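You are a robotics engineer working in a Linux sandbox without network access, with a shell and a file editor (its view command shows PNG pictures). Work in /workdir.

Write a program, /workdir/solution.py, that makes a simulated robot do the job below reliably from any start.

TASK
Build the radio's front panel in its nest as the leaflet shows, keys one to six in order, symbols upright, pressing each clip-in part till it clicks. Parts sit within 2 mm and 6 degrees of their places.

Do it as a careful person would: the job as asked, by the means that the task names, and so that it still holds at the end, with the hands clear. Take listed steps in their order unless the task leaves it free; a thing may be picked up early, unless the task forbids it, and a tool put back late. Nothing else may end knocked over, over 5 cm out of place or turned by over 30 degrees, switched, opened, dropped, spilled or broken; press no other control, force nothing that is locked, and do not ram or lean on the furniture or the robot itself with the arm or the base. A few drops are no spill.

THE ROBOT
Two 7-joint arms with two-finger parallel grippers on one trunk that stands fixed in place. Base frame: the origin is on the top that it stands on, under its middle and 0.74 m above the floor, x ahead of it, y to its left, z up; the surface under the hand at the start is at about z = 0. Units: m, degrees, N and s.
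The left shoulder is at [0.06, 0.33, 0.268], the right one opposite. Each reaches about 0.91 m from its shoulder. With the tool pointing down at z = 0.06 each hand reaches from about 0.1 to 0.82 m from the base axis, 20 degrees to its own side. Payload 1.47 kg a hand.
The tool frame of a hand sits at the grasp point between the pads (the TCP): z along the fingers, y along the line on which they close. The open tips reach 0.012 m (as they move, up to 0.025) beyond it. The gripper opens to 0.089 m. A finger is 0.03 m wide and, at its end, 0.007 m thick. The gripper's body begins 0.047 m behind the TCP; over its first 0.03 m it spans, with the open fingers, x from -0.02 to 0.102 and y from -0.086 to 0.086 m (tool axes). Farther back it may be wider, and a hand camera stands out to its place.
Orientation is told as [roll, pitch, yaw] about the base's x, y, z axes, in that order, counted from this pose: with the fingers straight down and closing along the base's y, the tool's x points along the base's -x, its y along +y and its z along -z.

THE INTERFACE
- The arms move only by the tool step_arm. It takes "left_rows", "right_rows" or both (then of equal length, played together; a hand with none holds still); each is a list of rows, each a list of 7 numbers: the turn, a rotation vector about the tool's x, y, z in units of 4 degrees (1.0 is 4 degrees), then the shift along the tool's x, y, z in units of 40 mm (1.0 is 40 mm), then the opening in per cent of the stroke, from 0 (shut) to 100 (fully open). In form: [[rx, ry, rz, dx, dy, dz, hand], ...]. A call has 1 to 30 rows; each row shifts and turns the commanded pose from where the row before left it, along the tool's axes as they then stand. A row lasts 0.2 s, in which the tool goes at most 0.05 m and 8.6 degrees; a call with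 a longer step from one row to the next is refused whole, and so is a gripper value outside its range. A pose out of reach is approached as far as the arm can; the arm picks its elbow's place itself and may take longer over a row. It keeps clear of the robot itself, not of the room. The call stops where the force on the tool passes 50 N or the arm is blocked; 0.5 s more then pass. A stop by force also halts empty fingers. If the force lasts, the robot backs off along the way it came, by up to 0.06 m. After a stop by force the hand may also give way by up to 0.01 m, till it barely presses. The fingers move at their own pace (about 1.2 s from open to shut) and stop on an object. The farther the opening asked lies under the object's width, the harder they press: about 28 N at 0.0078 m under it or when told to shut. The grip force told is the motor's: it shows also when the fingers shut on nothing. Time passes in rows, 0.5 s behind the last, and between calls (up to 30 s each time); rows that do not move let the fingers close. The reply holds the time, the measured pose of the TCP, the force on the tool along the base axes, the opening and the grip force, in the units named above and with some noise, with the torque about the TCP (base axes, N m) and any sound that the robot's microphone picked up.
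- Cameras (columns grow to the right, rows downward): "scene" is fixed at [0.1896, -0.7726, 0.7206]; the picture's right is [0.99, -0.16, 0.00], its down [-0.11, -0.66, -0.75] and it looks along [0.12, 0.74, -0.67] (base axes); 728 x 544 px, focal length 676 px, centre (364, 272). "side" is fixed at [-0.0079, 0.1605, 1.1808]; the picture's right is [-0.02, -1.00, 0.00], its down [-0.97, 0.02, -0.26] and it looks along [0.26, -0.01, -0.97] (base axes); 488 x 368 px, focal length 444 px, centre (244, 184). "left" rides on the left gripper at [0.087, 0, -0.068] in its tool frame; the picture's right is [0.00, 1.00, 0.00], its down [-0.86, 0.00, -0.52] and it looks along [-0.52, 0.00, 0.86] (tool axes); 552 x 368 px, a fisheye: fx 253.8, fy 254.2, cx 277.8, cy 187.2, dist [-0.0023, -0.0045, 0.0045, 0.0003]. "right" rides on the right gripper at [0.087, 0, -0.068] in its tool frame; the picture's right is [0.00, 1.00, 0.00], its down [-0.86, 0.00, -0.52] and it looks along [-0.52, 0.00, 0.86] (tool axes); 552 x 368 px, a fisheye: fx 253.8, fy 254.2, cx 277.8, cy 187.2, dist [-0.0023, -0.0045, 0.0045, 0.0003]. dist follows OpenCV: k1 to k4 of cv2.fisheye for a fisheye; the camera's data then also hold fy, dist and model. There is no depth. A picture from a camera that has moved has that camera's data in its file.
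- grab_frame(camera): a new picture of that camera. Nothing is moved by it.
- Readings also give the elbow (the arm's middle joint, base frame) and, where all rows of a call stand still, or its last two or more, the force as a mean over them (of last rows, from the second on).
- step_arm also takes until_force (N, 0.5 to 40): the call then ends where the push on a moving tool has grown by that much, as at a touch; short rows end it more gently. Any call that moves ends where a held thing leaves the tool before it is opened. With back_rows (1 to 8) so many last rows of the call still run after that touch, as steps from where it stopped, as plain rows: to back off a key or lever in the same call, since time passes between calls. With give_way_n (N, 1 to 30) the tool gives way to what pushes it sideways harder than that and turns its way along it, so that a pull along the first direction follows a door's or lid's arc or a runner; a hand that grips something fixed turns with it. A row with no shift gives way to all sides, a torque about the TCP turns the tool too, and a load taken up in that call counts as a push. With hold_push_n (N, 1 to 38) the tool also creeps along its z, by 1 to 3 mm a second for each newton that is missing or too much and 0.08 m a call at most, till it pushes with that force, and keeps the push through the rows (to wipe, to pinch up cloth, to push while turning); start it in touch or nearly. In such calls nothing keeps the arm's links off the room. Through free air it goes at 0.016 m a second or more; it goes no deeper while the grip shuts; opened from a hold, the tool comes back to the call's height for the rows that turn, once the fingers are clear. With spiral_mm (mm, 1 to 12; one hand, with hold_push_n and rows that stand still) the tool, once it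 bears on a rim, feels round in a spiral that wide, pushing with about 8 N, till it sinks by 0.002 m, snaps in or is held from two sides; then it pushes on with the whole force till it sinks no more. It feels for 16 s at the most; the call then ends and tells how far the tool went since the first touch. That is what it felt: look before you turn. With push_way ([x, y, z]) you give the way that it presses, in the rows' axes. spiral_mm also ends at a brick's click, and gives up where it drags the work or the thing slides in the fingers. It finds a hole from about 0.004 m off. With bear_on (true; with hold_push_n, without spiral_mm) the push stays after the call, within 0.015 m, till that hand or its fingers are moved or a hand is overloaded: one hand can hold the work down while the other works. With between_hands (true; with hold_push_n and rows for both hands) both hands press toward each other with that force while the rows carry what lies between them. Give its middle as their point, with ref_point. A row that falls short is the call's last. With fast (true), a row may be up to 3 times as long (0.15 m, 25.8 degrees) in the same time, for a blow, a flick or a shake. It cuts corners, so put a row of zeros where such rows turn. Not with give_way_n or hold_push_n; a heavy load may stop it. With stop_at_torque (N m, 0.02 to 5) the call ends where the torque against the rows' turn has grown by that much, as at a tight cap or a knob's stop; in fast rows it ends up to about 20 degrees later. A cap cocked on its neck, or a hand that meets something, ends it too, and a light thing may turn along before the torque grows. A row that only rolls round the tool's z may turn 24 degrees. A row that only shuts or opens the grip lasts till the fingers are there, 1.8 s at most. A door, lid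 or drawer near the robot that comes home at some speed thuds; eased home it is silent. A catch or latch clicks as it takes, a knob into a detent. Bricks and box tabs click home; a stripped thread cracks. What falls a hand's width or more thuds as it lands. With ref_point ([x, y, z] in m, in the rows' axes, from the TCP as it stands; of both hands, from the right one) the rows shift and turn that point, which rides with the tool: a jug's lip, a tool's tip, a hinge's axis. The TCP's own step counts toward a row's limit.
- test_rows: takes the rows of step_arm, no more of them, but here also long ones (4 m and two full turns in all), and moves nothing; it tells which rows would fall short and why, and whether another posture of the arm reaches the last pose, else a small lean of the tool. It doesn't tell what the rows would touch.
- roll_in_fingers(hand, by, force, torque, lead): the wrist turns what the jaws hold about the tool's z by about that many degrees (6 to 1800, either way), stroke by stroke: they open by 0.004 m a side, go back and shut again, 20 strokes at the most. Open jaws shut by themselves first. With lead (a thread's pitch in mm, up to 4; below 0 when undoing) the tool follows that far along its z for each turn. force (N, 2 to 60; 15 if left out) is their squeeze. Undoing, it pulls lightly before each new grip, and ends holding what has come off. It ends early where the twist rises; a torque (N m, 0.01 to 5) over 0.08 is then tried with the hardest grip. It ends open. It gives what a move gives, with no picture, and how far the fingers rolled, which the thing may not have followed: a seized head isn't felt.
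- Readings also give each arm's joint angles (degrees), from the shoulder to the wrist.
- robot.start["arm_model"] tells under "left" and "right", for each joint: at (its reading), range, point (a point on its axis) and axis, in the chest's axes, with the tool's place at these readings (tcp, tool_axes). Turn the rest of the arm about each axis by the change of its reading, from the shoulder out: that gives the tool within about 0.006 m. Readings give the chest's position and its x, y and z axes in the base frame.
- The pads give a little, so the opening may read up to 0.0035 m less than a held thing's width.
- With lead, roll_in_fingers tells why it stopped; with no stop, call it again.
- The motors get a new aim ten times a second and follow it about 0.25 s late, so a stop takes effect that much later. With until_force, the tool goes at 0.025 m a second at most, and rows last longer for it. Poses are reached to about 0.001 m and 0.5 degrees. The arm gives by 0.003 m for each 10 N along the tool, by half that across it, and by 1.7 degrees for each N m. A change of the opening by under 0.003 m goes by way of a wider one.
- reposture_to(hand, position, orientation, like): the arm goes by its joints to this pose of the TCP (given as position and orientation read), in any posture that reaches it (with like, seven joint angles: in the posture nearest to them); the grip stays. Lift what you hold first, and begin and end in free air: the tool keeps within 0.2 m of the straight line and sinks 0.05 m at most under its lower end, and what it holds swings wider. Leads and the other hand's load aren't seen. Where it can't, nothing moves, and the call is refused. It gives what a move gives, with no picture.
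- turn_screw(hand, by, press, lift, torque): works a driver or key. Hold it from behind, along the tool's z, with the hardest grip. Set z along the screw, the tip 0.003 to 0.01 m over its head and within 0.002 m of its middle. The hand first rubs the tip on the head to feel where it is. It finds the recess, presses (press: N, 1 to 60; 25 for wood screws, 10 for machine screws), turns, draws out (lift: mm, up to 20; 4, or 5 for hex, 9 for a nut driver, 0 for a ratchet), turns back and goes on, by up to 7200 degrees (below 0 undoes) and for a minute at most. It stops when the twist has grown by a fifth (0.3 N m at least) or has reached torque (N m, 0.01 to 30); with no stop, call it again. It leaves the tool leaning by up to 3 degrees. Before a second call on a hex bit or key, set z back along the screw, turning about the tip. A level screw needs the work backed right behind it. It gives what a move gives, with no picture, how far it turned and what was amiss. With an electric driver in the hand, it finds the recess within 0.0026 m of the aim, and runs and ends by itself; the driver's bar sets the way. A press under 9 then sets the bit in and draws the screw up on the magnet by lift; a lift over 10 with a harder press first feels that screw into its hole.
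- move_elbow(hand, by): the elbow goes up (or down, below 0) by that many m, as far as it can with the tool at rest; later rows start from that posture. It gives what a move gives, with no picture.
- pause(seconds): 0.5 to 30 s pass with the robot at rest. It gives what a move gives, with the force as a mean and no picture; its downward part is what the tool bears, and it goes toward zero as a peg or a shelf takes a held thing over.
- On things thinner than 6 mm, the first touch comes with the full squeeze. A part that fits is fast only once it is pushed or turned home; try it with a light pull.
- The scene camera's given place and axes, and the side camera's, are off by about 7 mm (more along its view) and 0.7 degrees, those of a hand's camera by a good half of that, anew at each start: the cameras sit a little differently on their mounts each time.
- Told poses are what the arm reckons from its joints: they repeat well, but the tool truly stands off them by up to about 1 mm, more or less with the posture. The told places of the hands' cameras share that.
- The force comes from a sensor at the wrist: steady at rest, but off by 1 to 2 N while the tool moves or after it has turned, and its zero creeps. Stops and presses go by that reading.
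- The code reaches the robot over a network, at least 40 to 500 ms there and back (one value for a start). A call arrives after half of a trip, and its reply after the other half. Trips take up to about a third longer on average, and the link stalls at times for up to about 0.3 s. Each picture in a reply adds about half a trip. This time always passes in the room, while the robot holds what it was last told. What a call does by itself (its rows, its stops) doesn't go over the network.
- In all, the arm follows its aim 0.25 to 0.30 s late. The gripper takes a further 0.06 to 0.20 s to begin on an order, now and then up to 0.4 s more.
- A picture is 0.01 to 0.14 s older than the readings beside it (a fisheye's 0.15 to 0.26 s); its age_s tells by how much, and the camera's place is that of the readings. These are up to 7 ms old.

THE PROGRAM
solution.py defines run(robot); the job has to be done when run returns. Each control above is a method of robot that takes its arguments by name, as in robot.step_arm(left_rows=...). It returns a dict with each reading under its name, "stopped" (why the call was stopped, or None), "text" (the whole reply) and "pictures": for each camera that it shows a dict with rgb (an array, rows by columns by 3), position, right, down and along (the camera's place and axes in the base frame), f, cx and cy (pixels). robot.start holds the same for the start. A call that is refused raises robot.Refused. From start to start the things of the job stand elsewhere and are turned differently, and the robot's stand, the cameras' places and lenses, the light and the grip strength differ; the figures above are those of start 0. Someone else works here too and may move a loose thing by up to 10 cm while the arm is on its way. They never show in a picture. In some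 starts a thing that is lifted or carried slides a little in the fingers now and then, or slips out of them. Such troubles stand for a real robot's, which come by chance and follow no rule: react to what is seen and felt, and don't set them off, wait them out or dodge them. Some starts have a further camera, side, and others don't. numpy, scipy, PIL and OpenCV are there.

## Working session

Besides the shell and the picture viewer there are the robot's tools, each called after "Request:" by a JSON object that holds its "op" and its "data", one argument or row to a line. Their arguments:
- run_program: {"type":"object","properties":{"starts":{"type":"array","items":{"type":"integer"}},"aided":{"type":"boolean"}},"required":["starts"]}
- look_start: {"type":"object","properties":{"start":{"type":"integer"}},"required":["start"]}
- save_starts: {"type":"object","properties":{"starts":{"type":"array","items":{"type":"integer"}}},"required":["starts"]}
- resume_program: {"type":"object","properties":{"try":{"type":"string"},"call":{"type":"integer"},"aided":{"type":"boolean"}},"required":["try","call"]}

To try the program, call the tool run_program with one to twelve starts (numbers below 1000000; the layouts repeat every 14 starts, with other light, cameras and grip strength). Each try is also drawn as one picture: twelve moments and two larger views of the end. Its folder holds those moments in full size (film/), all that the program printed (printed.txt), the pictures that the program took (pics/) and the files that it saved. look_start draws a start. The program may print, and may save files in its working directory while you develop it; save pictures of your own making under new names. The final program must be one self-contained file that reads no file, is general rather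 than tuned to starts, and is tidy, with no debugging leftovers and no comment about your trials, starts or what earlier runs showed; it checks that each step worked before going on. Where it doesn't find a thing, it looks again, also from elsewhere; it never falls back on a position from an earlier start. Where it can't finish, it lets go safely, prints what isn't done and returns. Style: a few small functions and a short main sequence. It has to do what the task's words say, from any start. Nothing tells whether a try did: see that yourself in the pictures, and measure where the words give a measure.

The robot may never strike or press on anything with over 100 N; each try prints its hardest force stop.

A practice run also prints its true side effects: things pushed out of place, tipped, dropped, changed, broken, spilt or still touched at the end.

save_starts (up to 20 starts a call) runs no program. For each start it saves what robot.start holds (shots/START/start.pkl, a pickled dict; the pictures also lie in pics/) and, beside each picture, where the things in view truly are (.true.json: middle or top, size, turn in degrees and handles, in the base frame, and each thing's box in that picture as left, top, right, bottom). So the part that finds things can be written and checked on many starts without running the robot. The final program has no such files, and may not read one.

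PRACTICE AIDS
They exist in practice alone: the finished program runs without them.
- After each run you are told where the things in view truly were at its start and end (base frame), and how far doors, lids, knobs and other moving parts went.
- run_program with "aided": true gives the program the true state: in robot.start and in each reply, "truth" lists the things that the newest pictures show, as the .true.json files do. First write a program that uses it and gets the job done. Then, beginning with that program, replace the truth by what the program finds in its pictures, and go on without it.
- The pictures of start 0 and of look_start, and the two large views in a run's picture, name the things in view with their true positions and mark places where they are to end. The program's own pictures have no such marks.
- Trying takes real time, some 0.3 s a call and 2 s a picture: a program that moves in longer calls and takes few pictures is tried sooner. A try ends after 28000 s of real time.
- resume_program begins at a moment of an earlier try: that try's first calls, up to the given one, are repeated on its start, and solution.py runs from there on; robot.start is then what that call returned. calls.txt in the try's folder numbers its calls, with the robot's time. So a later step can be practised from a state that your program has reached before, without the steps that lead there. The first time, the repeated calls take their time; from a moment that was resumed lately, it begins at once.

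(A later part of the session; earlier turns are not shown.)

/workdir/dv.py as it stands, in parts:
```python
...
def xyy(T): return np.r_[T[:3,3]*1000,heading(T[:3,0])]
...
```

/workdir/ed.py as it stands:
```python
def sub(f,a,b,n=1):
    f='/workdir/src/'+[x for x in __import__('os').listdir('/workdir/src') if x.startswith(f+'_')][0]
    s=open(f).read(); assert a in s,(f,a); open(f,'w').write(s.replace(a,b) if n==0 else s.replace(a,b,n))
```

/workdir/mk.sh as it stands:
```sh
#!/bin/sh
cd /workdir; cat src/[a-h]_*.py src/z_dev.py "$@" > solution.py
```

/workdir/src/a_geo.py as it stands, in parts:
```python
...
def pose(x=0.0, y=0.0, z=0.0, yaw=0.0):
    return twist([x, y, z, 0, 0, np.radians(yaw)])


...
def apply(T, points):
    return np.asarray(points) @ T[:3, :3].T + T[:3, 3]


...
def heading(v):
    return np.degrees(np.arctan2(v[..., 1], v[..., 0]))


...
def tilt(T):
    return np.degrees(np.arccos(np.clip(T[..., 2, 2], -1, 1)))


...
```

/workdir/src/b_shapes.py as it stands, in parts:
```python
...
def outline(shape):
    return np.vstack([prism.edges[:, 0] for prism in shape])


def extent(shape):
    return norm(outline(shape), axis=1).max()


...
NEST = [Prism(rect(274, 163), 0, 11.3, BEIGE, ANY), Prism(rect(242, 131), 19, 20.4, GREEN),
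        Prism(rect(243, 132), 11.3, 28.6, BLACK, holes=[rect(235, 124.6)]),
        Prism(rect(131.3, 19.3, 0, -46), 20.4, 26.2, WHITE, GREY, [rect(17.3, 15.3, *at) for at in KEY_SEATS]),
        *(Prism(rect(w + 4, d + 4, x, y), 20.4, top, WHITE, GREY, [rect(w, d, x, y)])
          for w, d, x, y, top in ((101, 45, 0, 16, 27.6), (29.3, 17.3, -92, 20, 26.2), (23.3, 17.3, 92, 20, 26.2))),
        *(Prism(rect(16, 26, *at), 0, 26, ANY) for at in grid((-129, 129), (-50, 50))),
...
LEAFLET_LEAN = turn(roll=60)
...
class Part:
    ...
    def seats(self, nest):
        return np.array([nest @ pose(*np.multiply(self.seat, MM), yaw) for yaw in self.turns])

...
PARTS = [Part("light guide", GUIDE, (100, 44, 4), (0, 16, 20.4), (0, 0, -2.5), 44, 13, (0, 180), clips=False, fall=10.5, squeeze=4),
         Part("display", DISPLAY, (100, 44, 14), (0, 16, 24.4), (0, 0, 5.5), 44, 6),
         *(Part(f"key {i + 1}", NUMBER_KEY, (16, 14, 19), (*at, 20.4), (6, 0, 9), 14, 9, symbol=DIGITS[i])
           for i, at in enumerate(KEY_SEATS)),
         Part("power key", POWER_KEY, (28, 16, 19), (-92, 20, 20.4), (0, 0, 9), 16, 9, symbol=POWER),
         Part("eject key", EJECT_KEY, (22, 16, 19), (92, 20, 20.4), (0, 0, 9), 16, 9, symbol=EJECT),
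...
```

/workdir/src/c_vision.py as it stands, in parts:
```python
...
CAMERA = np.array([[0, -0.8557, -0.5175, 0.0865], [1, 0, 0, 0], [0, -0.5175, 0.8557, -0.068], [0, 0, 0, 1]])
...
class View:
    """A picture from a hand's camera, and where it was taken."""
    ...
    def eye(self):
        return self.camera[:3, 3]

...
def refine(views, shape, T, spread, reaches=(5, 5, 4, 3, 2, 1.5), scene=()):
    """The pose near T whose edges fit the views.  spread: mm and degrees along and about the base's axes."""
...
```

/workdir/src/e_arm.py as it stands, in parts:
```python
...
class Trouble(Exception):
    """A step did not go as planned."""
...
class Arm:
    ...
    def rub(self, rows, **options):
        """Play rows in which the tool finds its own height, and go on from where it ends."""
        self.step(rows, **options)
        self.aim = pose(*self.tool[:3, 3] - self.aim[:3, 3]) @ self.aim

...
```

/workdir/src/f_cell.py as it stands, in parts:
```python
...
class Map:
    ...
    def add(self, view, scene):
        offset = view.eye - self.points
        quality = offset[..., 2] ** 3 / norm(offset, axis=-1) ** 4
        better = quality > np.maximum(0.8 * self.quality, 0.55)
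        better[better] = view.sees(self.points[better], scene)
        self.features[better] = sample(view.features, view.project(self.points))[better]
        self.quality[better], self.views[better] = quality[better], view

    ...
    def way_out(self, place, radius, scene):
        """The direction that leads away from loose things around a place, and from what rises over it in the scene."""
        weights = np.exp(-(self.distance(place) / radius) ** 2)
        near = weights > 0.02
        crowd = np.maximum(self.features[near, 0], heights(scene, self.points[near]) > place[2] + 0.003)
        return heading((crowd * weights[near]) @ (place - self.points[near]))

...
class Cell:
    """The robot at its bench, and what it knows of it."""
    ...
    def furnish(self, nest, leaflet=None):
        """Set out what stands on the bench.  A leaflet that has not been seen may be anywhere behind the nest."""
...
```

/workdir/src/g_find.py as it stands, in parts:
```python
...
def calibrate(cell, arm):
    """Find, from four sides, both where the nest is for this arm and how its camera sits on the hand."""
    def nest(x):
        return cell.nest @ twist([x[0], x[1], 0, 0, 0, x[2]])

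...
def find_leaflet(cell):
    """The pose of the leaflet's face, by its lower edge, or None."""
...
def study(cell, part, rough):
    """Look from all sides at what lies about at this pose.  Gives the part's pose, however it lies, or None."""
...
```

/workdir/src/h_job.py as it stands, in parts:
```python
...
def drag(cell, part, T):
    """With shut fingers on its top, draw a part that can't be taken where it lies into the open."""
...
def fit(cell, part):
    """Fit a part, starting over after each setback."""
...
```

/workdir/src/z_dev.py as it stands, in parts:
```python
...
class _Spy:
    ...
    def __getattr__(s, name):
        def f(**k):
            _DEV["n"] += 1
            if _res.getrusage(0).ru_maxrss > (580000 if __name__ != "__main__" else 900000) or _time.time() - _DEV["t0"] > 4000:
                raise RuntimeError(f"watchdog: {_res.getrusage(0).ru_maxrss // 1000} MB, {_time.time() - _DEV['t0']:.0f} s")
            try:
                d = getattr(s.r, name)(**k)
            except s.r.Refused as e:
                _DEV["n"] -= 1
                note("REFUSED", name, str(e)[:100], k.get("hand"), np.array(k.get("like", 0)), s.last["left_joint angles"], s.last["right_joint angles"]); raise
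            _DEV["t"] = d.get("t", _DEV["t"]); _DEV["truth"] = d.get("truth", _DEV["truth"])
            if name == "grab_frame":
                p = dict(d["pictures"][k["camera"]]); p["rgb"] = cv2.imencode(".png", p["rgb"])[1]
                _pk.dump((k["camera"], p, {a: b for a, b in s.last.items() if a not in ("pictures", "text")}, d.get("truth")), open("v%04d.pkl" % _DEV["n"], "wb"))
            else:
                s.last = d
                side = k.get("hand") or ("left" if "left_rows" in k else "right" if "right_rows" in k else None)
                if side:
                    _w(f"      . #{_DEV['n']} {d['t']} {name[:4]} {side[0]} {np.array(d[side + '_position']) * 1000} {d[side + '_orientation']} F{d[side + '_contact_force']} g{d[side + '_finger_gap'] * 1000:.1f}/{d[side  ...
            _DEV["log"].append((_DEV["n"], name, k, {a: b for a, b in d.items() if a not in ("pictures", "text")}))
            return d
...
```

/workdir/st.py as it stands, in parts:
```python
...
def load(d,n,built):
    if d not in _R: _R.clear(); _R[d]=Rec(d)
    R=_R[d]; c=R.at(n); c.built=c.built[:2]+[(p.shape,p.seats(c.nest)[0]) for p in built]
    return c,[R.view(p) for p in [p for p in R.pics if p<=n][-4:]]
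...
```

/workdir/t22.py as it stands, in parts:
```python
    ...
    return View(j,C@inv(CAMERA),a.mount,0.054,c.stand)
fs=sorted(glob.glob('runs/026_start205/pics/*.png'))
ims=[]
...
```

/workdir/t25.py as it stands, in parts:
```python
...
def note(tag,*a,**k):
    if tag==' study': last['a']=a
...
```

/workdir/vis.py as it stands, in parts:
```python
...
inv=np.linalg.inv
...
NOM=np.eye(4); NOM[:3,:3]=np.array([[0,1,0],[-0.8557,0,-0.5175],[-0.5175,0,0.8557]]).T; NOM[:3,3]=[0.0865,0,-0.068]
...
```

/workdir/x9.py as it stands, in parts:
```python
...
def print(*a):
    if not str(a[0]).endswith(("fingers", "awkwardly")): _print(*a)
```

View /tmp/a.png

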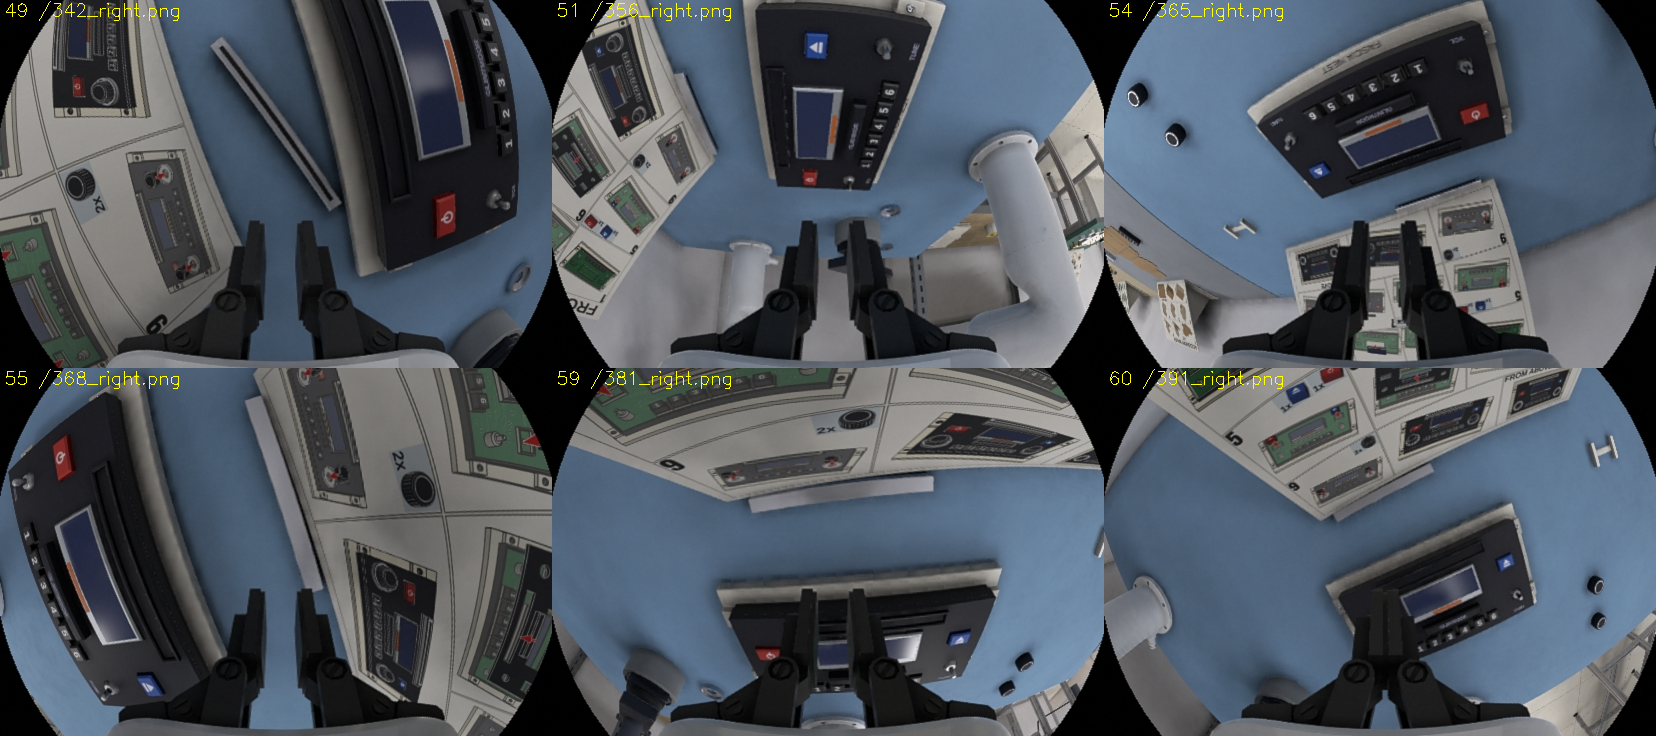

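```bash
cd /workdir && cat src/e_arm.py && sed -n 1,80p src/c_vision.py && cat runs/035_start288/pics/011_left.json
```

```text
# ---------------------------------------------------------------- moving

class Trouble(Exception):
    """A step did not go as planned."""


class NoWay(Trouble):
    """An arm can't get to where it is wanted."""

    def __str__(self):
        return "no hand can get there"


def seconds(a, b):
    """About how long an arm takes from one posture to another."""
    return norm((a - b) * [1, 1, 1, 1, 1, 1, 0.7], axis=-1) / 50


class Arm:
    """One arm: its readings, the room around it, and its moves."""

    def __init__(self, cell, side):
        self.cell, self.side = cell, side
        self.chain = Chain(cell.state, side)
        self.aim, self.opening = self.tool, self.gap  # what it was last told
        self.mount, self.nest, self.load = CAMERA, None, []
        self.refused, self.barred = [], []  # hops that the robot would not make, and postures that it did not get to
        places = grid(range(-150, 151, 30), (0.19, 0.33, 0.5), (0.13, 0.25, 0.38))
        around = np.array([pose(*self.chain.shoulder[:2], z, azimuth * self.chain.outward) @ pose(radius, yaw=180) @ DOWN
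                           for azimuth, radius, z in places])
        q, reached = self.chain.solve(around, self.chain.guess(around))
        self.stations, self.berths = q[reached], q[reached & (places[:, 0] >= -60)]

    def reading(self, name):
        return self.cell.state[f"{self.side}_{name}"]

    @property
    def tool(self):
        turned = Rotation.from_euler("xyz", self.reading("orientation"), degrees=True)
        return twist([*self.reading("position"), *turned.as_rotvec()]) @ DOWN

    @property
    def gap(self):
        return self.reading("finger_gap")

    @property
    def joints(self):
        return np.array(self.reading("joint angles"))

    @property
    def other(self):
        return next(arm for arm in self.cell.arms if arm is not self)

    def call(self, control, **arguments):
        """Work one of the robot's controls.  Tells why it was stopped, if it was."""
        reply = self.cell.state = getattr(self.cell.robot, control)(**arguments)
        self.cell.sounds += str(reply.get("heard") or "")
        stopped = reply["stopped"] or ""
        if len(self.load) and (self.gap < self.opening + 0.0008 or "left the tool" in stopped):
            for place in np.linspace(self.tool[:3, 3], self.aim[:3, 3], 8):
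                self.cell.map.forget(place, 0.15)
            self.aim, self.load, self.cell.mislaid = self.tool, [], True
            self.grip(self.opening + 0.015)
            raise Trouble("it is not in the fingers")
        return stopped

    def carry(self, part, tool):
        """Reckon from now on with this part in the hand.  tool: its pose in the part's frame."""
        spots = grid(*(np.linspace(5 - side / 2, side / 2 - 5, side // 30 + 2) for side in part.size[:2]), [10]) * MM
        self.load, self.cell.mislaid = np.c_[apply(inv(tool), spots), np.full(len(spots), 0.01)], False

    def balls(self, q=None):
        return self.chain.balls(self.joints if q is None else q, np.vstack([hand_balls(self.gap), *self.load]))

    def clearance(self, balls, boxes, *others):
        """Per posture, the room to spare: to the rest of the robot, then to each box."""
        upper, lower = balls[:, :6, None], balls[:, None, 15:]
        itself = (norm(upper[..., :3] - lower[..., :3], axis=-1) - upper[..., 3] - lower[..., 3]).min((1, 2))
        body = [itself, ball_gaps(balls[:, 5:], self.cell.stand).min(1), *(ball_gaps(balls, o).min(1) for o in others)]
        margin = max(0.014 - 0.005 * self.cell.setbacks, 0.005)
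        return np.transpose([np.min(body, 0) - margin, *(box_gaps(balls, box).min(1) for box in boxes)])

    def waypoints(self, goal):
        """Postures that may lie on the way to goal: over the straight line, beside its ends, and all round the shoulder."""
        q = np.linspace(self.joints, goal, 5)
        line = self.chain.poses(q)
        line[:, :3, 3] = np.linspace(line[0, :3, 3], line[-1, :3, 3], 5)
        q, reached = self.chain.solve(np.vstack([pose(z=z) @ line for z in (0.01, 0.04, 0.12)]), np.tile(q, (3, 1)))
        aside = grid((-30, -15, 0, 15, 30), (-8, -20), [0], (-10, 5), [0], [0], [0])
        nodes = np.vstack([q[reached], self.joints + aside, goal + aside,
                           *(self.stations * [1, 1, 1, 1, 1, 1, 0] + end * np.eye(7)[6] for end in (self.joints, goal))])
        return nodes[self.chain.allows(nodes)]

    def route(self, goal):
        """The quickest chain of postures to goal that keeps clear of everything and of hops that were refused."""
        def room(q):
            return self.clearance(self.balls(q), self.cell.airspace, other)

        @functools.cache
        def passable(i, j):
            a, b = nodes[[i, j]]
            q = np.linspace(a, b, int(abs(b - a).max() / 2) + 3)
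            path, spare = self.chain.poses(q)[:, :3, 3], room(q)
            return ((spare > np.minimum(spare[0], 0) - 0.003).all()
                    and norm(path - np.linspace(path[0], path[-1], len(q)), axis=1).max() < 0.14
                    and path[:, 2].min() > path[[0, -1], 2].min() - 0.04
                    and all(seconds(a, c) + seconds(b, d) > 0.1 for c, d in self.refused))

        other, between = self.other.balls(), self.waypoints(goal)
        nodes = np.vstack([self.joints, goal, between[room(between).min(1) > 0]])
        cost, swing = 1 + seconds(nodes[:, None], nodes), nodes[:, None, 0] - nodes[:, 0]
        for _ in range(150 if room(goal).min() > -0.003 else 0):
            time, onward = dijkstra(cost, indices=1, return_predecessors=True)
            if time[0] == np.inf:
                break
            chain = [0]
            while chain[-1] != 1:
                chain.append(onward[chain[-1]])
            blocked = [hop for hop in zip(chain, chain[1:]) if not passable(*hop)]
            if not blocked:
                return nodes[chain[1:]]
            for i, j in blocked:
                cost[i, j] = cost[j, i] = np.inf
            cost += (swing / 300) ** 2  # the more is in the way, the more short hops are preferred
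        note("no route", self.side, self.joints, goal, room(goal).min())
        raise NoWay

    def travel(self, goal, tool):
        """Go through free air to a posture, and there to exactly this pose of the tool."""
        for _ in range(3):
            route = self.route(goal)
            try:
                for q, T in zip(route, [*self.chain.poses(route)[:-1], tool]):
                    angles = Rotation.from_matrix((T @ DOWN)[:3, :3]).as_euler("xyz", degrees=True)
                    stopped = self.call("reposture_to", hand=self.side, position=T[:3, 3].tolist(),
                                        orientation=angles.tolist(), like=q.tolist())
                    self.aim = self.tool if stopped else T
                    if stopped:
                        raise Trouble(f"the {self.side} arm was stopped on its way")
                return
            except self.cell.robot.Refused:
                self.refused.append((self.joints, q))
        raise NoWay

    def give_way(self, needed):
        """Park where these balls have room, unless they have it already."""
        q = np.vstack([self.berths + np.eye(7)[6] * roll for roll in (-120, 0, 120)])
        q = np.vstack([self.joints, q[self.clearance(self.balls(q), self.cell.airspace, self.other.balls()).min(1) > 0.02]])
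        crowding = np.exp(-np.maximum(ball_gaps(self.balls(q), needed), 0) / 0.02).sum(1)
        ranks = np.argsort(30 * crowding + seconds(q, q[0]) + 2 * (np.arange(len(q)) > 0))
        for best in itertools.takewhile(bool, ranks[:4]):
            with suppress(NoWay):
                return self.travel(q[best], self.chain.poses(q[best])[0])

    def go(self, postures, tool):
        """Travel to the first of the postures, with the other arm out of the way of them all."""
        self.other.give_way(self.balls(np.vstack([np.linspace(self.joints, postures[0], 4)[1:-1], postures])))
        if self.clearance(self.balls(postures), [], self.other.balls()).min() < 0:
            note("crowded", self.side, postures[0])
            raise NoWay
        self.travel(postures[0], tool)

    def step(self, rows, **options):
        percent = min(100.0, 100 * self.opening / STROKE)
        return self.call("step_arm", **{f"{self.side}_rows": [[*map(float, row), percent] for row in rows]}, **options)

    def slide(self, *targets, pace=0.014, **options):
        """Move the tool straight from pose to pose, by pace in each row.  Tells why it stopped early, if it did."""
        rows = []
        for change in inv([self.aim, *targets[:-1]]) @ targets:
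            spin, shift = rotvec(change), change[:3, 3]
            count = min(30 // len(targets), 1 + int(max(norm(shift) / pace, norm(spin) / 0.12)))
            rows += [np.r_[np.degrees(spin) / 4, Rotation.from_rotvec(-spin * i / count).apply(shift) / 0.04] / count
                     for i in range(count)]
        stopped = self.step(rows, **options)
        self.aim = self.tool if stopped else targets[-1]
        return stopped

    def push(self, depth, force, pace=0.001):
        """Go down by depth at most, till the tool meets this force.  Tells whether it met it."""
        start = self.aim
        stopped = self.slide(pose(z=-depth) @ start, pace=pace, until_force=force)
        if "row's line" in stopped:
            self.aim = pose(z=self.tool[2, 3] - start[2, 3]) @ start
        return bool(stopped)

    def rub(self, rows, **options):
        """Play rows in which the tool finds its own height, and go on from where it ends."""
        self.step(rows, **options)
        self.aim = pose(*self.tool[:3, 3] - self.aim[:3, 3]) @ self.aim

    def grip(self, opening):
        self.opening = float(opening)
        self.step(np.zeros((1, 6)))

    def picture(self):
        self.call("pause", seconds=0.5)
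        picture = self.cell.robot.grab_frame(camera=self.side)["pictures"][self.side]
        body = np.vstack([self.cell.stand, self.balls()[0, :len(ARM_BALLS)], *self.other.balls()])
        return View(picture, self.tool, self.mount, self.gap, body)


# ---------------------------------------------------------------- pictures

CAMERA = np.array([[0, -0.8557, -0.5175, 0.0865], [1, 0, 0, 0], [0, -0.5175, 0.8557, -0.068], [0, 0, 0, 1]])
MARGIN = 0.012  # of bare bench that is expected around a thing


def ramp(x, low, high):
    return np.clip((x - low) / (high - low), 0, 1)


def tints(rgb):
    """How much lighter, bluer and greener than the bench a colour is."""
    r, g, b = np.moveaxis(np.log((np.maximum(rgb, 0) + 12) / (BENCH + 12)), -1, 0)
    return (r + g + b) / 3, b - r, g - (r + b) / 2


def features(rgb):
    """Per pixel: not bench, light or dark, red or blue, green.  All are zero on the bench."""
    light, blue, green = tints(rgb)
    unlike = ramp(norm([blue, 2 * green, 0.6 * (light - np.clip(light, -0.35, 0))], axis=0), 0.17, 0.37)
    kinds = [np.ones_like(light), 0.9 * ramp(light, -0.6, 0.1) - 0.45,
             ramp(-blue, 0.8, 1.3) - ramp(blue - 2 * green, 0, 0.3), ramp(green, 0.1, 0.3)]
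    return np.float32(np.stack(kinds, -1) * unlike[..., None])


def balanced(rgb):
    """The picture with its colour cast and shading taken out, so that the bench has its own colour."""
    soft = cv2.GaussianBlur(rgb, (0, 0), 1.5)
    colour = BENCH
    for blue_limit, green_limit in ((0.3, 0.12), (0.2, 0.07)):
        light, blue, green = tints(soft * BENCH / colour)
        bench = (abs(blue) < blue_limit) & (abs(green) < green_limit) & (light > -0.6)
        if bench.any():
            colour = np.median(soft[bench], 0)
    sums = np.dstack([soft * bench[..., None], bench])
    sums = cv2.blur(cv2.blur(sums, (55, 55)), (55, 55))
    return rgb * BENCH * (sums[..., 3:] + 0.03) / (sums[..., :3] + 0.03 * colour)


def sample(image, pixels, how=cv2.INTER_LINEAR):
    return cv2.remap(image, np.float32(pixels), None, how)


class View:
    """A picture from a hand's camera, and where it was taken."""

    def __init__(self, picture, tool, mount, gap, body):
        self.raw = picture["rgb"]
        self.focal = np.array([picture["f"], picture["fy"]])
        self.centre = np.array([picture["cx"], picture["cy"]]) - 0.4
        self.bend = np.r_[picture["dist"][::-1], 1]
        self.tool, self.mount, self.body = tool, mount, body
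        self.hand = [(finger_shape(gap), tool)]

    @property
    @functools.lru_cache(maxsize=14)
    def rgb(self):
        return balanced(np.float32(self.raw))

    @property
    @functools.lru_cache(maxsize=14)
    def features(self):
        return features(cv2.GaussianBlur(self.rgb, (0, 0), 0.6))

    @property
    def camera(self):
        return self.tool @ self.mount

    @property
    def eye(self):
        return self.camera[:3, 3]

    def lens(self, points):
        """Pixels of points given in the camera's frame."""
        radius = norm(points[..., :2], axis=-1, keepdims=True) + 1e-12
        angle = np.arctan2(radius, points[..., 2:])
        return self.centre + self.focal * points[..., :2] / radius * angle * np.polyval(self.bend, angle ** 2)

    def project(self, points):
        return self.lens(apply(inv(self.camera), points))
{"position": [0.3922, -0.229, 0.2078], "right": [-0.3408, -0.9401, 0.0045], "down": [-0.804, 0.294, 0.5168], "along": [-0.4872, 0.1726, -0.8561], "f": 253.8, "cx": 277.8, "cy": 187.2, "fy": 254.2, "dist": [-0.0023, -0.0045, 0.0045, 0.0003], "model": "fisheye", "age_s": 0.198}
```

```bash
cd /workdir && cat src/a_geo.py src/b_shapes.py
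```

```text
"""Builds the radio's front panel in its nest, part by part, in the leaflet's order.

A part's own frame has its origin in the middle of its underside, x to the right and y up as its
symbol is read.  Shapes are given in mm; poses are 4 x 4 matrices in m in the base frame.
"""
import functools
import itertools
from contextlib import suppress
from dataclasses import dataclass, replace

import cv2
import numpy as np
from numpy.linalg import inv, norm
from scipy.sparse.csgraph import dijkstra
from scipy.spatial.distance import cdist
from scipy.spatial.transform import Rotation

MM = 1e-3
DOWN = np.diag([-1.0, 1.0, -1.0, 1.0])  # the tool's axes with the fingers straight down
STROKE = 0.0888


# ---------------------------------------------------------------- geometry

def twist(v):
    """The pose with the shift v[:3] and the rotation vector v[3:]."""
    T = np.eye(4)
    T[:3, :3] = cv2.Rodrigues(np.array(v[3:], float))[0]
    T[:3, 3] = v[:3]
    return T


def pose(x=0.0, y=0.0, z=0.0, yaw=0.0):
    return twist([x, y, z, 0, 0, np.radians(yaw)])


def turn(roll=0.0, pitch=0.0):
    return twist([0, 0, 0, np.radians(roll), np.radians(pitch), 0])


def apply(T, points):
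    return np.asarray(points) @ T[:3, :3].T + T[:3, 3]


def rotvec(T):
    return Rotation.from_matrix(T[..., :3, :3]).as_rotvec()


def heading(v):
    return np.degrees(np.arctan2(v[..., 1], v[..., 0]))


def wrap(angle):
    return (angle + 180) % 360 - 180


def grid(*axes):
    return np.array(list(itertools.product(*axes)), float)


def fingertip(gap):
    """How far the fingertips reach beyond the TCP at this opening."""
    return np.interp(gap, [0, 0.012, 0.025, 0.0359, 0.0489, 0.0667, STROKE],
                     [0.024, 0.025, 0.025, 0.0242, 0.0229, 0.0192, 0.0121])


def tilt(T):
    return np.degrees(np.arccos(np.clip(T[..., 2, 2], -1, 1)))


def box_gaps(balls, box):
    """Each ball's distance from a box, given as (frame, lowest corner, highest corner)."""
    frame, low, high = box
    centres = apply(inv(frame), balls[..., :3])
    beyond = np.maximum(low - centres, centres - high)
    return norm(np.maximum(beyond, 0), axis=-1) + np.minimum(beyond.max(-1), 0) - balls[..., 3]


# ---------------------------------------------------------------- shapes

BENCH = np.float32([85, 120, 155])
WHITE, GREY, BLACK, BEIGE = (185, 182, 172), (120, 118, 112), (30, 30, 33), (150, 143, 130)
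RED, BLUE, NAVY, ORANGE, GREEN = (160, 35, 35), (30, 55, 130), (45, 58, 95), (210, 110, 50), (35, 85, 45)
ANY = (np.nan,) * 3  # a colour that can't be relied on


def rect(width, depth, x=0, y=0):
    return np.array([[-1, -1], [1, -1], [1, 1], [-1, 1]]) * [width / 2, depth / 2] + [x, y]


def disc(diameter, x=0, y=0):
    angles = np.arange(32) * np.pi / 16
    return np.c_[np.cos(angles), np.sin(angles)] * diameter / 2 + [x, y]


class Prism:
    """A block with a convex outline and holes, and the colours of its level and steep faces.  A shape is a list of these."""

    def __init__(self, outline, low, high, top, side=None, holes=()):
        self.loops = [loop * MM for loop in (outline, *holes)]
        self.z = np.array([low, high]) * MM
        self.top, self.side = top, side or top
        points, ways = [], []
        for loop in self.loops:
            lower, upper = (np.c_[loop, np.full(len(loop), z)] for z in self.z)
            lines = list(zip(upper, np.roll(upper, 1, 0)))
            if high - low > 0.3:
                lines += [*zip(lower, np.roll(lower, 1, 0)), *zip(lower, upper)]
            for a, b in lines:
                count = int(norm(b - a) / (1.5 * MM)) + 1
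                points.append(np.linspace(a, b, 2 * count + 1)[1::2])
                ways.append(np.tile((b - a) / norm(b - a), (count, 1)))
        self.edges = np.stack([np.vstack(points), np.vstack(ways)], 1)

    def cast(self, eye, rays):
        """How far each ray goes till it meets the block, and whether it meets its top or underside."""
        def span(loop):
            normals = (np.roll(loop, -1, 0) - loop)[:, ::-1] * [1, -1]
            rate = normals @ rays[:, :2].T + 1e-15
            t = np.sum(normals * (loop - eye[:2]), 1, keepdims=True) / rate
            return np.where(rate < 0, t, -99).max(0), np.where(rate > 0, t, 99).min(0)

        levels = (self.z[:, None] - eye[2]) / (rays[:, 2] + 1e-15)
        enter, leave = span(self.loops[0])
        enter, leave = np.maximum(enter, levels.min(0)), np.minimum(leave, levels.max(0))
        for hole in self.loops[1:]:
            a, b = span(hole)
            enter = np.where((a < enter) & (enter < b), b, enter)
        return np.where((enter < leave) & (enter > 0), enter, np.inf), enter == levels.min(0)


def trace(scene, eye, rays):
    """The distance and the colour that each ray meets in a list of (shape, pose)."""
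    depth, colour = np.full(len(rays), np.inf), np.tile(BENCH, (len(rays), 1))
    for shape, T in scene:
        local = apply(inv(T), eye), rays @ T[:3, :3]
        for prism in shape:
            distance, on_top = prism.cast(*local)
            nearer = distance < depth
            depth[nearer] = distance[nearer]
            colour[nearer] = np.where(on_top[nearer, None] == (abs(T[2, 2]) > 0.4), prism.top, prism.side)
    return depth, colour


def heights(scene, points):
    """How high the scene, or else the bench, is under each point."""
    sky = np.r_[points.reshape(-1, 3)[0, :2], 50]
    depth = trace(scene, sky, points.reshape(-1, 3) * [1, 1, 0] - sky)[0]
    return 50 * np.maximum(1 - depth, 0).reshape(points.shape[:-1])


def outline(shape):
    return np.vstack([prism.edges[:, 0] for prism in shape])


def extent(shape):
    return norm(outline(shape), axis=1).max()


def finger_shape(gap):
    y, z = gap / 2 / MM, fingertip(gap) / MM
    return [Prism(rect(width + 3, thick + 2, 0, side * (y + thick / 2)), z - far, z - near + 1, ANY)
            for side in (-1, 1) for width, thick, near, far in ((30, 7, 0, 45), (32, 15, 13, 45), (40, 90, 33, 100))
            ] + [Prism(rect(70, 130), -100, -47, ANY)]


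def key_shape(width, depth, colour):
    return [Prism(rect(width, depth), 0, 18, colour), Prism(rect(width - 1.8, depth - 1.8), 18, 19, colour)]


KEY_SEATS = [(22 * i - 55, -46) for i in range(6)]
SHAFTS = [(-96, -32), (96, -32)]
NEST = [Prism(rect(274, 163), 0, 11.3, BEIGE, ANY), Prism(rect(242, 131), 19, 20.4, GREEN),
        Prism(rect(243, 132), 11.3, 28.6, BLACK, holes=[rect(235, 124.6)]),
        Prism(rect(131.3, 19.3, 0, -46), 20.4, 26.2, WHITE, GREY, [rect(17.3, 15.3, *at) for at in KEY_SEATS]),
        *(Prism(rect(w + 4, d + 4, x, y), 20.4, top, WHITE, GREY, [rect(w, d, x, y)])
          for w, d, x, y, top in ((101, 45, 0, 16, 27.6), (29.3, 17.3, -92, 20, 26.2), (23.3, 17.3, 92, 20, 26.2))),
        *(Prism(rect(16, 26, *at), 0, 26, ANY) for at in grid((-129, 129), (-50, 50))),
        *(Prism(rect(width, width, *at), 0, top, ANY) for at in SHAFTS for width, top in ((15, 39), (7, 52)))]
GUIDE = [Prism(rect(100, 44), 0, 4, WHITE, GREY)]
DISPLAY = [Prism(rect(100, 44), 0, 13.4, WHITE, GREY), Prism(rect(98.6, 42.6), 13.4, 14, WHITE),
           Prism(rect(94.3, 33.2, 0, 2.1), 14, 14.05, NAVY), Prism(rect(40, 4.4, 0, -18), 14, 14.05, ORANGE)]
NUMBER_KEY, POWER_KEY, EJECT_KEY = key_shape(16, 14, BLACK), key_shape(28, 16, RED), key_shape(22, 16, BLUE)
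BEZEL = [Prism(rect(243, 132), 0, 5.5, BLACK, holes=[
             rect(101.6, 45.7, 0, 16), rect(127.8, 15.7, 0, -46), rect(29.6, 17.6, -92, 20), rect(23.6, 17.6, 92, 20),
             *(disc(16.5, *at) for at in SHAFTS)]),
         Prism(rect(80, 12, 0, -22), 5.5, 17, BLACK), Prism(rect(141, 15, 0, 53), 5.5, 10, BLACK, holes=[rect(137, 11, 0, 53)])]
TRIM = [Prism(rect(136, 10), 0, 12, WHITE, ANY), Prism(rect(126, 2.6), 12, 12.05, BLACK)]
RING = [Prism(disc(41), 0, 8, WHITE, ANY, [disc(35)]), Prism(disc(40), 0, 2.2, WHITE, ANY, [disc(16.7)])]
KNOB = [Prism(disc(31), 0, 18, BLACK), Prism(disc(29), 18, 19, BLACK), Prism(disc(25), 19, 19.05, WHITE, holes=[disc(21.5)])]
LEAFLET = [Prism(rect(420, 80, 0, 40), -0.1, 0, BEIGE), Prism(rect(400, 80, 0, 52), 0, 0.1, ANY),
           Prism(rect(480, 60, 0, 110), 0, 0.1, ANY)]
LEAFLET_LEAN = turn(roll=60)
LEAFLET_OUTLINE = [Prism(rect(450, 324, 0, 152), -5, 3, ANY), Prism(rect(460, 150, 0, 80), -175, 0, ANY)]
NEST_OUTLINE = [Prism(rect(277, 166), 0, 12, ANY), Prism(rect(276, 135), 12, 35, ANY)]

# The keys' symbols as pen strokes: x, y, x, y ... in tenths of a mm.
DIGITS = [[[-23, 22, 2, 35, 2, -34], [-21, -34, 23, -34]],
          [[-21, 23, -13, 33, 0, 36, 15, 32, 21, 20, 14, 5, -12, -16, -22, -33, 22, -33]],
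          [[-21, 24, -12, 34, 0, 36, 15, 32, 20, 21, 13, 7, -4, 1, 14, -4, 22, -18, 15, -32, 0, -36, -14, -32, -22, -22]],
          [[11, -35, 11, 35, 6, 35, -27, -17, 25, -17]],
          [[17, 35, -19, 35, -21, 3, 2, 9, 17, 3, 23, -13, 16, -29, -1, -35, -14, -32, -22, -23]],
          [[18, 27, 2, 36, -14, 29, -21, 8, -21, -14, -13, -31, 1, -36, 16, -30, 22, -14, 16, 2, 2, 8, -19, -2]]]
POWER = [disc(76, 0, -4)[np.arange(33) % 32], [0, 0, 0, 53]]
EJECT = [[-34, -2, 34, -2, 0, 39, -34, -2, 10, 14, 0, 22], [-40, -32, 40, -32, 40, -39, -40, -39]]


@dataclass(eq=False)
class Part:
    """A part and how it is fitted.  Lengths are in mm."""

    name: str
    shape: list
    size: tuple
    seat: tuple          # where its underside ends, in the nest's frame
    tips: tuple          # where the fingertips hold it, in its own frame
    across: float        # its width there
    entry: float         # the height over its seat from which it can meet what it fits
    turns: tuple = (0,)  # the ways round that it may sit
    symbol: list = None
    clips: bool = True
    fall: float = 0      # how far over its seat the fingers have to let it go
    squeeze: float = 10  # how much narrower than it the fingers are told to close

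    @property
    def middle(self):
        return np.array([0, 0, self.size[2] / 2 * MM])

    def seats(self, nest):
        return np.array([nest @ pose(*np.multiply(self.seat, MM), yaw) for yaw in self.turns])

    def poses(self, fineness, fallen):
        """The ways it may lie on the bench or on its rest, as far as a picture of this fineness tells them apart."""
        sweep = 180 if self.symbol else 360 / len(self.turns)
        count = 1 if self.turns == ANY_WAY else int(np.radians(sweep) * self.size[0] * MM / (3 * fineness)) + 1
        rests = [pose(), pose(z=0.01)] if self.shape is GUIDE else [pose()]
        if fallen and self.shape in (DISPLAY, BEZEL):
            rests.append(pose(z=0.014) @ turn(roll=180))
        return [pose(yaw=sweep * i / count) @ rest for rest in rests for i in range(count)]


FACES = np.array([turn(), turn(roll=90), turn(roll=-90), turn(pitch=90), turn(pitch=-90), turn(roll=180)])  # to lie on
ANY_WAY = tuple(range(0, 360, 18))
PARTS = [Part("light guide", GUIDE, (100, 44, 4), (0, 16, 20.4), (0, 0, -2.5), 44, 13, (0, 180), clips=False, fall=10.5, squeeze=4),
         Part("display", DISPLAY, (100, 44, 14), (0, 16, 24.4), (0, 0, 5.5), 44, 6),
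         *(Part(f"key {i + 1}", NUMBER_KEY, (16, 14, 19), (*at, 20.4), (6, 0, 9), 14, 9, symbol=DIGITS[i])
           for i, at in enumerate(KEY_SEATS)),
         Part("power key", POWER_KEY, (28, 16, 19), (-92, 20, 20.4), (0, 0, 9), 16, 9, symbol=POWER),
         Part("eject key", EJECT_KEY, (22, 16, 19), (92, 20, 20.4), (0, 0, 9), 16, 9, symbol=EJECT),
         Part("bezel", BEZEL, (243, 132, 17), (0, 0, 28.4), (0, -22, 10), 12, 14),
         Part("slot trim", TRIM, (136, 10, 12), (0, 53, 34.2), (0, 0, 6.5), 10, 8, (0, 180)),
         *(Part(f"{side} ring", RING, (41, 41, 8), (*at, 34), (0, 0, 1.5), 41, 8, ANY_WAY, clips=False)
           for side, at in zip(("left", "right"), SHAFTS)),
         *(Part(f"{side} knob", KNOB, (31, 31, 19), (*at, 38.5), (0, 0, 8), 31, 15, ANY_WAY)
           for side, at in zip(("left", "right"), SHAFTS))]
```

```bash
cd /workdir && cat > off.py <<'E'
"offline rebuild of the cell from a clean run's pictures"
from dv import *
def cviews(R):
    out=[]
    for f in sorted(glob.glob(R+'/pics/*.png')):
        if '/000_' in f: continue
        j=json.load(open(f[:-3]+'json')); j['rgb']=cv2.imread(f)[...,::-1].copy()
        C=np.eye(4); M=np.array([j['right'],j['down'],j['along']]).T; u,_,vt=np.linalg.svd(M); C[:3,:3]=u@vt; C[:3,3]=j['position']
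        v=View(j,C@inv(NOM),CAMERA,0.03,np.zeros((0,4))); v.side=f.split('_')[-1][:-4]; v.n=len(out)+1; out.append(v)
    return out
class Fake:
    class Refused(Exception): pass
def rebuild(R):
    V=cviews(R); r=Fake(); r.start=pickle.load(open('shots/2000/start.pkl','rb')); cell=Cell(r)
    (nest,score),view=max(zip(map(spot_nest,V[:2]),V[:2]),key=lambda f:f[0][1]); nest=refine([view],NEST,nest,(10,10,0,0,0,5),(6,4,3,2))[0]
    cell.furnish(nest); it=iter(V[2:])
    def look(*a,**k):
        v=next(it); v.mount=cell.arms[v.side=='right'].mount; return v
    cell.look=look
    for a in cell.arms: calibrate(cell,a)
    cell.furnish(cell.arms[0].nest,find_leaflet(cell))
    for v in V: v.mount=cell.arms[v.side=='right'].mount
    return cell,V
if __name__=='__main__':
    cell,V=rebuild(sys.argv[1])
    d=dict(cal={a.side:(a.mount.tolist(),a.nest.tolist()) for a in cell.arms},scene=[T.tolist() for _,T in cell.scene])
    open('cal_last.py','w').write('\n\nCAL='+repr(d)+'\n')
    print(xyy(cell.nest),xyy(inv(cell.nest)@cell.scene[1][1]))
E
python3 off.py runs/035_start288 && python3 - <<'E'
import sys; sys.path.insert(0,'/workdir')
from off import *
cell,V=rebuild('runs/035_start288')
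part=PARTS[11]
for p in PARTS[:11]: cell.built.append((p.shape,p.seats(cell.nest)[0]))
cell.mislaid=False; cell.setbacks=1
rough=pose(0.398,-0.048,0,-42)
for a in (56,67,78,89):
    for v in V[a-5:a+3]: cell.map.add(v,cell.scene)
    it=iter(V[a-1:a+3]); cell.look=lambda *a,**k: next(it)
    T=study(cell,part,rough)
    if T is None: print(a,None); continue
    levels, radius = apply(T, outline(part.shape))[:, 2], extent(part.shape) + 0.02
    foot, top = (np.r_[apply(T, part.middle)[:2], z] for z in (levels.min(), levels.max()))
    L=cell.scene[1][1]@inv(LEAFLET_LEAN)
    print(a,apply(T,part.middle)*1000,heading(T[:3,0]),tilt(T),'z axis',T[:3,2],'levels',levels.min()*1000,levels.max()*1000,'in leaflet',apply(inv(L),top)*1000,'away',cell.map.way_out(foot,radius,cell.built), 'leaf yaw',heading(L[:3,0]))
E
```

```text
[ 294.06 -171.48    0.    -45.05] [121.34 180.19   0.     4.69]
56 [397.57 -48.79   5.02] 137.63743323005357 88.82081166410342 z axis [-0.67 -0.74  0.02] levels -0.44866073099332754 10.489528218950943 in leaflet [-136.24   -9.16   10.49] away -142.61907815282194 leaf yaw -40.363145058224944
67 [397.7  -48.23   4.91] 137.71909925201044 91.51096034872985 z axis [-0.67 -0.74 -0.03] levels -0.3805005177496979 10.205778211579608 in leaflet [-136.5    -8.64   10.21] away -142.68698334175332 leaf yaw -40.363145058224944
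78 [397.18 -48.48   5.11] 137.88629041013402 87.25112876721926 z axis [-0.67 -0.74  0.05] levels -0.2061969309904042 10.42983380877622 in leaflet [-136.74   -9.17   10.43] away -142.67307779828107 leaf yaw -40.363145058224944
89 [397.69 -48.5    4.97] -42.344476115254956 91.21762969984162 z axis [-0.67 -0.74 -0.02] levels -0.7673595904810369 10.709579380054661 in leaflet [-136.33   -8.86   10.71] away -142.51104956211046 leaf yaw -40.363145058224944
```

```bash
cd /workdir && cat > x10.py <<'E'


def cal_cell(robot, done):
    cell=Cell(robot); cell.furnish(*map(np.array,CAL['scene']))
    for a in cell.arms: a.mount,a.nest=map(np.array,CAL['cal'][a.side])
    for p in PARTS[:done]: cell.built.append((p.shape,p.seats(cell.nest)[0]))
    return cell
E
cat > x11.py <<'E'


def dev_main(robot):
    cell=cal_cell(robot,11); part=PARTS[11]; cell.setbacks=1; cell.fallen=True
    cell.look(np.array([0.398,-0.048,0]),0.25)
    T=study(cell,part,pose(0.398,-0.048,0,-42))
    drag(cell,part,T)
    note('after',part=part)
E
./mk.sh cal_last.py x10.py x11.py
```

```text
(no output)
```

Request:
{"op": "resume_program", "data": {
  "try": "035_start288",
  "call": 334,
  "aided": true
}}

```text
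start 288: the program ran to its end; ended at 671 s after 24 calls; force stops 0; side effects: none; picture: runs/036_start288/film.png
truly, at the start (base frame, m): white light guide middle [0.637, -0.375, 0.012], turned -57.0 degrees; silver knob ring middle [-0.173, 0.023, 0.004], turned 67.0 degrees; silver knob ring middle [0.026, -0.097, 0.004], turned 27.0 degrees; display middle [0.239, -0.369, 0.007], turned 30.0 degrees; number one key middle [0.327, -0.376, 0.01], turned -15.0 degrees; number two key middle [0.488, -0.231, 0.01], turned -47.0 degrees; number three key middle [0.416, -0.372, 0.01], turned -51.0 degrees; number four key middle [0.442, -0.294, 0.01], turned -7.0 degrees; number five key middle [0.465, -0.261, 0.01], turned -126.0 degrees; number six key middle [0.523, -0.35, 0.01], turned -69.0 degrees; red power key middle [0.602, -0.435, 0.01], turned -115.0 degrees; blue eject key middle [0.544, -0.312, 0.01], turned 140.0 degrees; black bezel middle [0.154, 0.129, 0.009], turned -37.0 degrees; silver slot trim middle [0.368, -0.084, 0.006], turned -25.0 degrees; black fascia knob middle [0.343, -0.518, 0.01], turned -27.0 degrees; black fascia knob middle [0.402, -0.451, 0.01], turned 173.0 degrees
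truly, at the end (base frame, m): white light guide middle [0.306, -0.16, 0.022], turned -45.0 degrees; silver knob ring middle [-0.173, 0.023, 0.004], turned 67.0 degrees; silver knob ring middle [0.026, -0.097, 0.004], turned 27.0 degrees; display middle [0.306, -0.16, 0.031], turned -45.0 degrees; number one key middle [0.223, -0.165, 0.03], turned -45.0 degrees; number two key middle [0.239, -0.181, 0.03], turned -45.0 degrees; number three key middle [0.255, -0.197, 0.03], turned -45.0 degrees; number four key middle [0.27, -0.212, 0.03], turned -45.0 degrees; number five key middle [0.286, -0.228, 0.03], turned -45.0 degrees; number six key middle [0.301, -0.243, 0.03], turned -45.0 degrees; red power key middle [0.244, -0.093, 0.03], turned -45.0 degrees; blue eject key middle [0.374, -0.223, 0.03], turned -45.0 degrees; black bezel middle [0.295, -0.172, 0.037], turned -45.0 degrees; silver slot trim middle [0.393, -0.051, 0.005], turned -42.0 degrees; black fascia knob middle [0.343, -0.518, 0.01], turned -27.0 degrees; black fascia knob middle [0.402, -0.451, 0.01], turned 173.0 degrees
dev: robot time 670.2 real 746 cpu 10 MB 268
```

```bash
cd /workdir && cp sol_v2.txt solution.py; tail -22 runs/036_start288/notes.txt | cut -c1-260
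```

```text
      . #4 632.0 repo r [411.8 -59.5 117.4] [0.1, -28.1, 139.8] F[-1.4, 0.7, 1.1] g14.9/0.0  
      . #7 636.0 repo r [370.1 -71.6 112.4] [0.1, -0.1, -139.8] F[-0.2, 0.2, -0.1] g14.9/0.0  
      . #10 640.2 repo r [384.  -36.2 116.8] [-0.2, -28.0, -39.8] F[-3.6, 1.9, 2.6] g14.9/0.0  
      . #13 646.7 repo r [389.1 -63.4 117.7] [-0.2, -28.1, 60.1] F[-3.8, 1.6, 1.1] g14.9/0.1  
648s #15     variant <396.8 -49.5 -1.0 | 2.9 -0.9 137.4> 0.357 0 0 -0.319
648s #15     variant <393.4 -52.7 5.7 | 91.7 -0.2 137.7> 0.927 0 0 0.526
648s #15     variant <401.5 -43.8 5.3 | -88.3 -0.2 137.7> 0.922 0 0 0.786
648s #15     variant <397.1 -49.0 10.7 | -177.4 -0.5 137.6> 0.981 0 0 0.431
648s #15     variant <396.8 -49.5 -1.0 | -2.9 0.9 -42.6> 0.357 0 0 -0.319
648s #15     variant <401.5 -43.8 5.3 | 88.3 0.2 -42.3> 0.922 0 0 0.785
648s #15     variant <393.4 -52.7 5.7 | -91.7 0.2 -42.3> 0.927 0 0 0.526
648s #15     variant <397.1 -49.0 10.7 | 177.4 0.5 -42.4> 0.981 0 0 0.431
648s #15     variant <401.2 -44.2 -1.6 | -5.1 0.4 -41.9> 0.675 0 0 0.439
648s #15  study <397.5 -48.3 5.5 | -88.3 -0.2 137.7> 0.522 0.922 0 0  TRUE [397. -48.   5.] -42.0 90
      . #16 654.9 repo r [412.1 -67.8 103.3] [0.0, -20.1, 127.2] F[-1.3, 0.5, 1.0] g14.9/0.2  
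      . #17 656.2 step r [412.2 -68.2 103.1] [0.0, -20.1, 127.3] F[-1.1, 0.6, 1.0] g0.0/17.7  
      . #18 659.5 step r [404.6 -57.6  42.5] [0.0, -20.1, 127.3] F[0.0, -0.1, -0.1] g0.0/17.7  
      . #19 661.7 step r [404.9 -57.7  38. ] [0.0, -20.1, 127.3] F[-0.5, -0.2, 0.7] g0.0/18.0 stopped in row 7 (right hand): the force on the tool changed by as much as was asked; the commanded pose now l 
      . #20 664.4 step r [363.6 -85.3  29.2] [0.0, -20.1, 127.3] F[-0.1, 0.0, -0.1] g0.0/17.7  
      . #21 666.4 step r [374.4 -98.3  98.8] [-0.1, -20.0, 127.3] F[-0.1, -0.1, -0.1] g0.0/18.1  
      . #22 669.0 repo r [333.1 -48.9 231.3] [-0.2, 16.0, 179.8] F[1.8, -0.9, -1.5] g0.0/17.6  
670s #24 after   TRUE [393. -51.   5.] -42.0 90
```

```bash
cd /workdir && python3 - <<'E'
from ed import sub
sub('h','''        arm.rub([(0, 0, 0, *shift / 0.4)] * 10, hold_push_n=4)''','''        arm.rub([np.zeros(6)] * 6 + [(0, 0, 0, *shift / 0.6)] * 15, hold_push_n=5)''')
E
./mk.sh cal_last.py x10.py x11.py
```

```text
(no output)
```

Request:
{"op": "resume_program", "data": {
  "try": "035_start288",
  "call": 334,
  "aided": true
}}

```text
start 288: the program ran to its end; ended at 673 s after 24 calls; force stops 0; side effects: none; picture: runs/037_start288/film.png
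truly, at the start (base frame, m): white light guide middle [0.637, -0.375, 0.012], turned -57.0 degrees; silver knob ring middle [-0.173, 0.023, 0.004], turned 67.0 degrees; silver knob ring middle [0.026, -0.097, 0.004], turned 27.0 degrees; display middle [0.239, -0.369, 0.007], turned 30.0 degrees; number one key middle [0.327, -0.376, 0.01], turned -15.0 degrees; number two key middle [0.488, -0.231, 0.01], turned -47.0 degrees; number three key middle [0.416, -0.372, 0.01], turned -51.0 degrees; number four key middle [0.442, -0.294, 0.01], turned -7.0 degrees; number five key middle [0.465, -0.261, 0.01], turned -126.0 degrees; number six key middle [0.523, -0.35, 0.01], turned -69.0 degrees; red power key middle [0.602, -0.435, 0.01], turned -115.0 degrees; blue eject key middle [0.544, -0.312, 0.01], turned 140.0 degrees; black bezel middle [0.154, 0.129, 0.009], turned -37.0 degrees; silver slot trim middle [0.368, -0.084, 0.006], turned -25.0 degrees; black fascia knob middle [0.343, -0.518, 0.01], turned -27.0 degrees; black fascia knob middle [0.402, -0.451, 0.01], turned 173.0 degrees
truly, at the end (base frame, m): silver knob ring middle [-0.173, 0.023, 0.004], turned 67.0 degrees; silver knob ring middle [0.026, -0.097, 0.004], turned 27.0 degrees; display middle [0.306, -0.16, 0.031], turned -45.0 degrees; number one key middle [0.223, -0.165, 0.03], turned -45.0 degrees; number two key middle [0.239, -0.181, 0.03], turned -45.0 degrees; number three key middle [0.255, -0.197, 0.03], turned -45.0 degrees; number four key middle [0.27, -0.212, 0.03], turned -45.0 degrees; number five key middle [0.286, -0.228, 0.03], turned -45.0 degrees; number six key middle [0.301, -0.243, 0.03], turned -45.0 degrees; red power key middle [0.244, -0.093, 0.03], turned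 -45.0 degrees; blue eject key middle [0.374, -0.223, 0.03], turned -45.0 degrees; black bezel middle [0.295, -0.172, 0.037], turned -45.0 degrees; silver slot trim middle [0.381, -0.058, 0.005], turned -42.0 degrees; black fascia knob middle [0.343, -0.518, 0.01], turned -27.0 degrees; black fascia knob middle [0.402, -0.451, 0.01], turned 173.0 degrees; leaflet middle [0.558, -0.05, 0.133], turned -41.0 degrees
dev: robot time 672.5 real 57 cpu 10 MB 262
```

```bash
cd /workdir && cp sol_v2.txt solution.py; tail -9 runs/037_start288/notes.txt | cut -c1-260
```

```text
649s #15  study <397.8 -48.6 5.6 | -87.7 -0.3 137.6> 0.523 0.901 0 0  TRUE [397. -48.   5.] -42.0 90
      . #16 654.9 repo r [412.9 -67.8 103. ] [-0.1, -20.0, 127.7] F[-0.7, 0.2, 1.3] g14.9/0.1  
      . #17 656.2 step r [412.6 -67.9 103. ] [-0.1, -20.0, 127.8] F[-1.0, 0.6, 0.9] g0.0/17.9  
      . #18 659.5 step r [405.4 -58.3  42.4] [0.0, -20.0, 127.7] F[0.0, -0.1, 0.0] g0.0/18.1  
      . #19 662.0 step r [405.6 -58.   37.9] [-0.1, -20.0, 127.8] F[-0.3, -0.1, 0.5] g0.0/18.1 stopped in row 9 (right hand): the force on the tool changed by as much as was asked; the commanded pose now l 
      . #20 666.9 step r [363.8 -85.4  29.2] [-0.1, -20.0, 127.8] F[-0.3, -0.3, 0.3] g0.0/17.8  
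      . #21 668.8 step r [374.5 -99.6  99.6] [-0.1, -20.0, 127.7] F[-0.3, -0.3, 0.0] g0.0/17.8  
      . #22 671.3 repo r [333.  -48.6 231.2] [0.0, 16.3, -180.0] F[1.8, -0.8, -1.5] g0.0/18.1  
672s #24 after   TRUE [381. -58.   5.] -42.0 90
```

```bash
cd /workdir && cat > x11.py <<'E'


def dev_main(robot):
    cell=cal_cell(robot,11); part=PARTS[11]; cell.fallen=True
    cell.look(np.array([0.398,-0.048,0]),0.25)
    global attempt
    orig=attempt
    def first(cell,part):
        if cell.setbacks==0:
            cell.sightings.append(np.zeros(3)); cell.fallen=True; raise Trouble('fake')
        return orig(cell,part)
    attempt=first
    fit(cell,part)
    note('after',part=part)
E
./mk.sh cal_last.py x10.py x11.py
```

```text
(no output)
```

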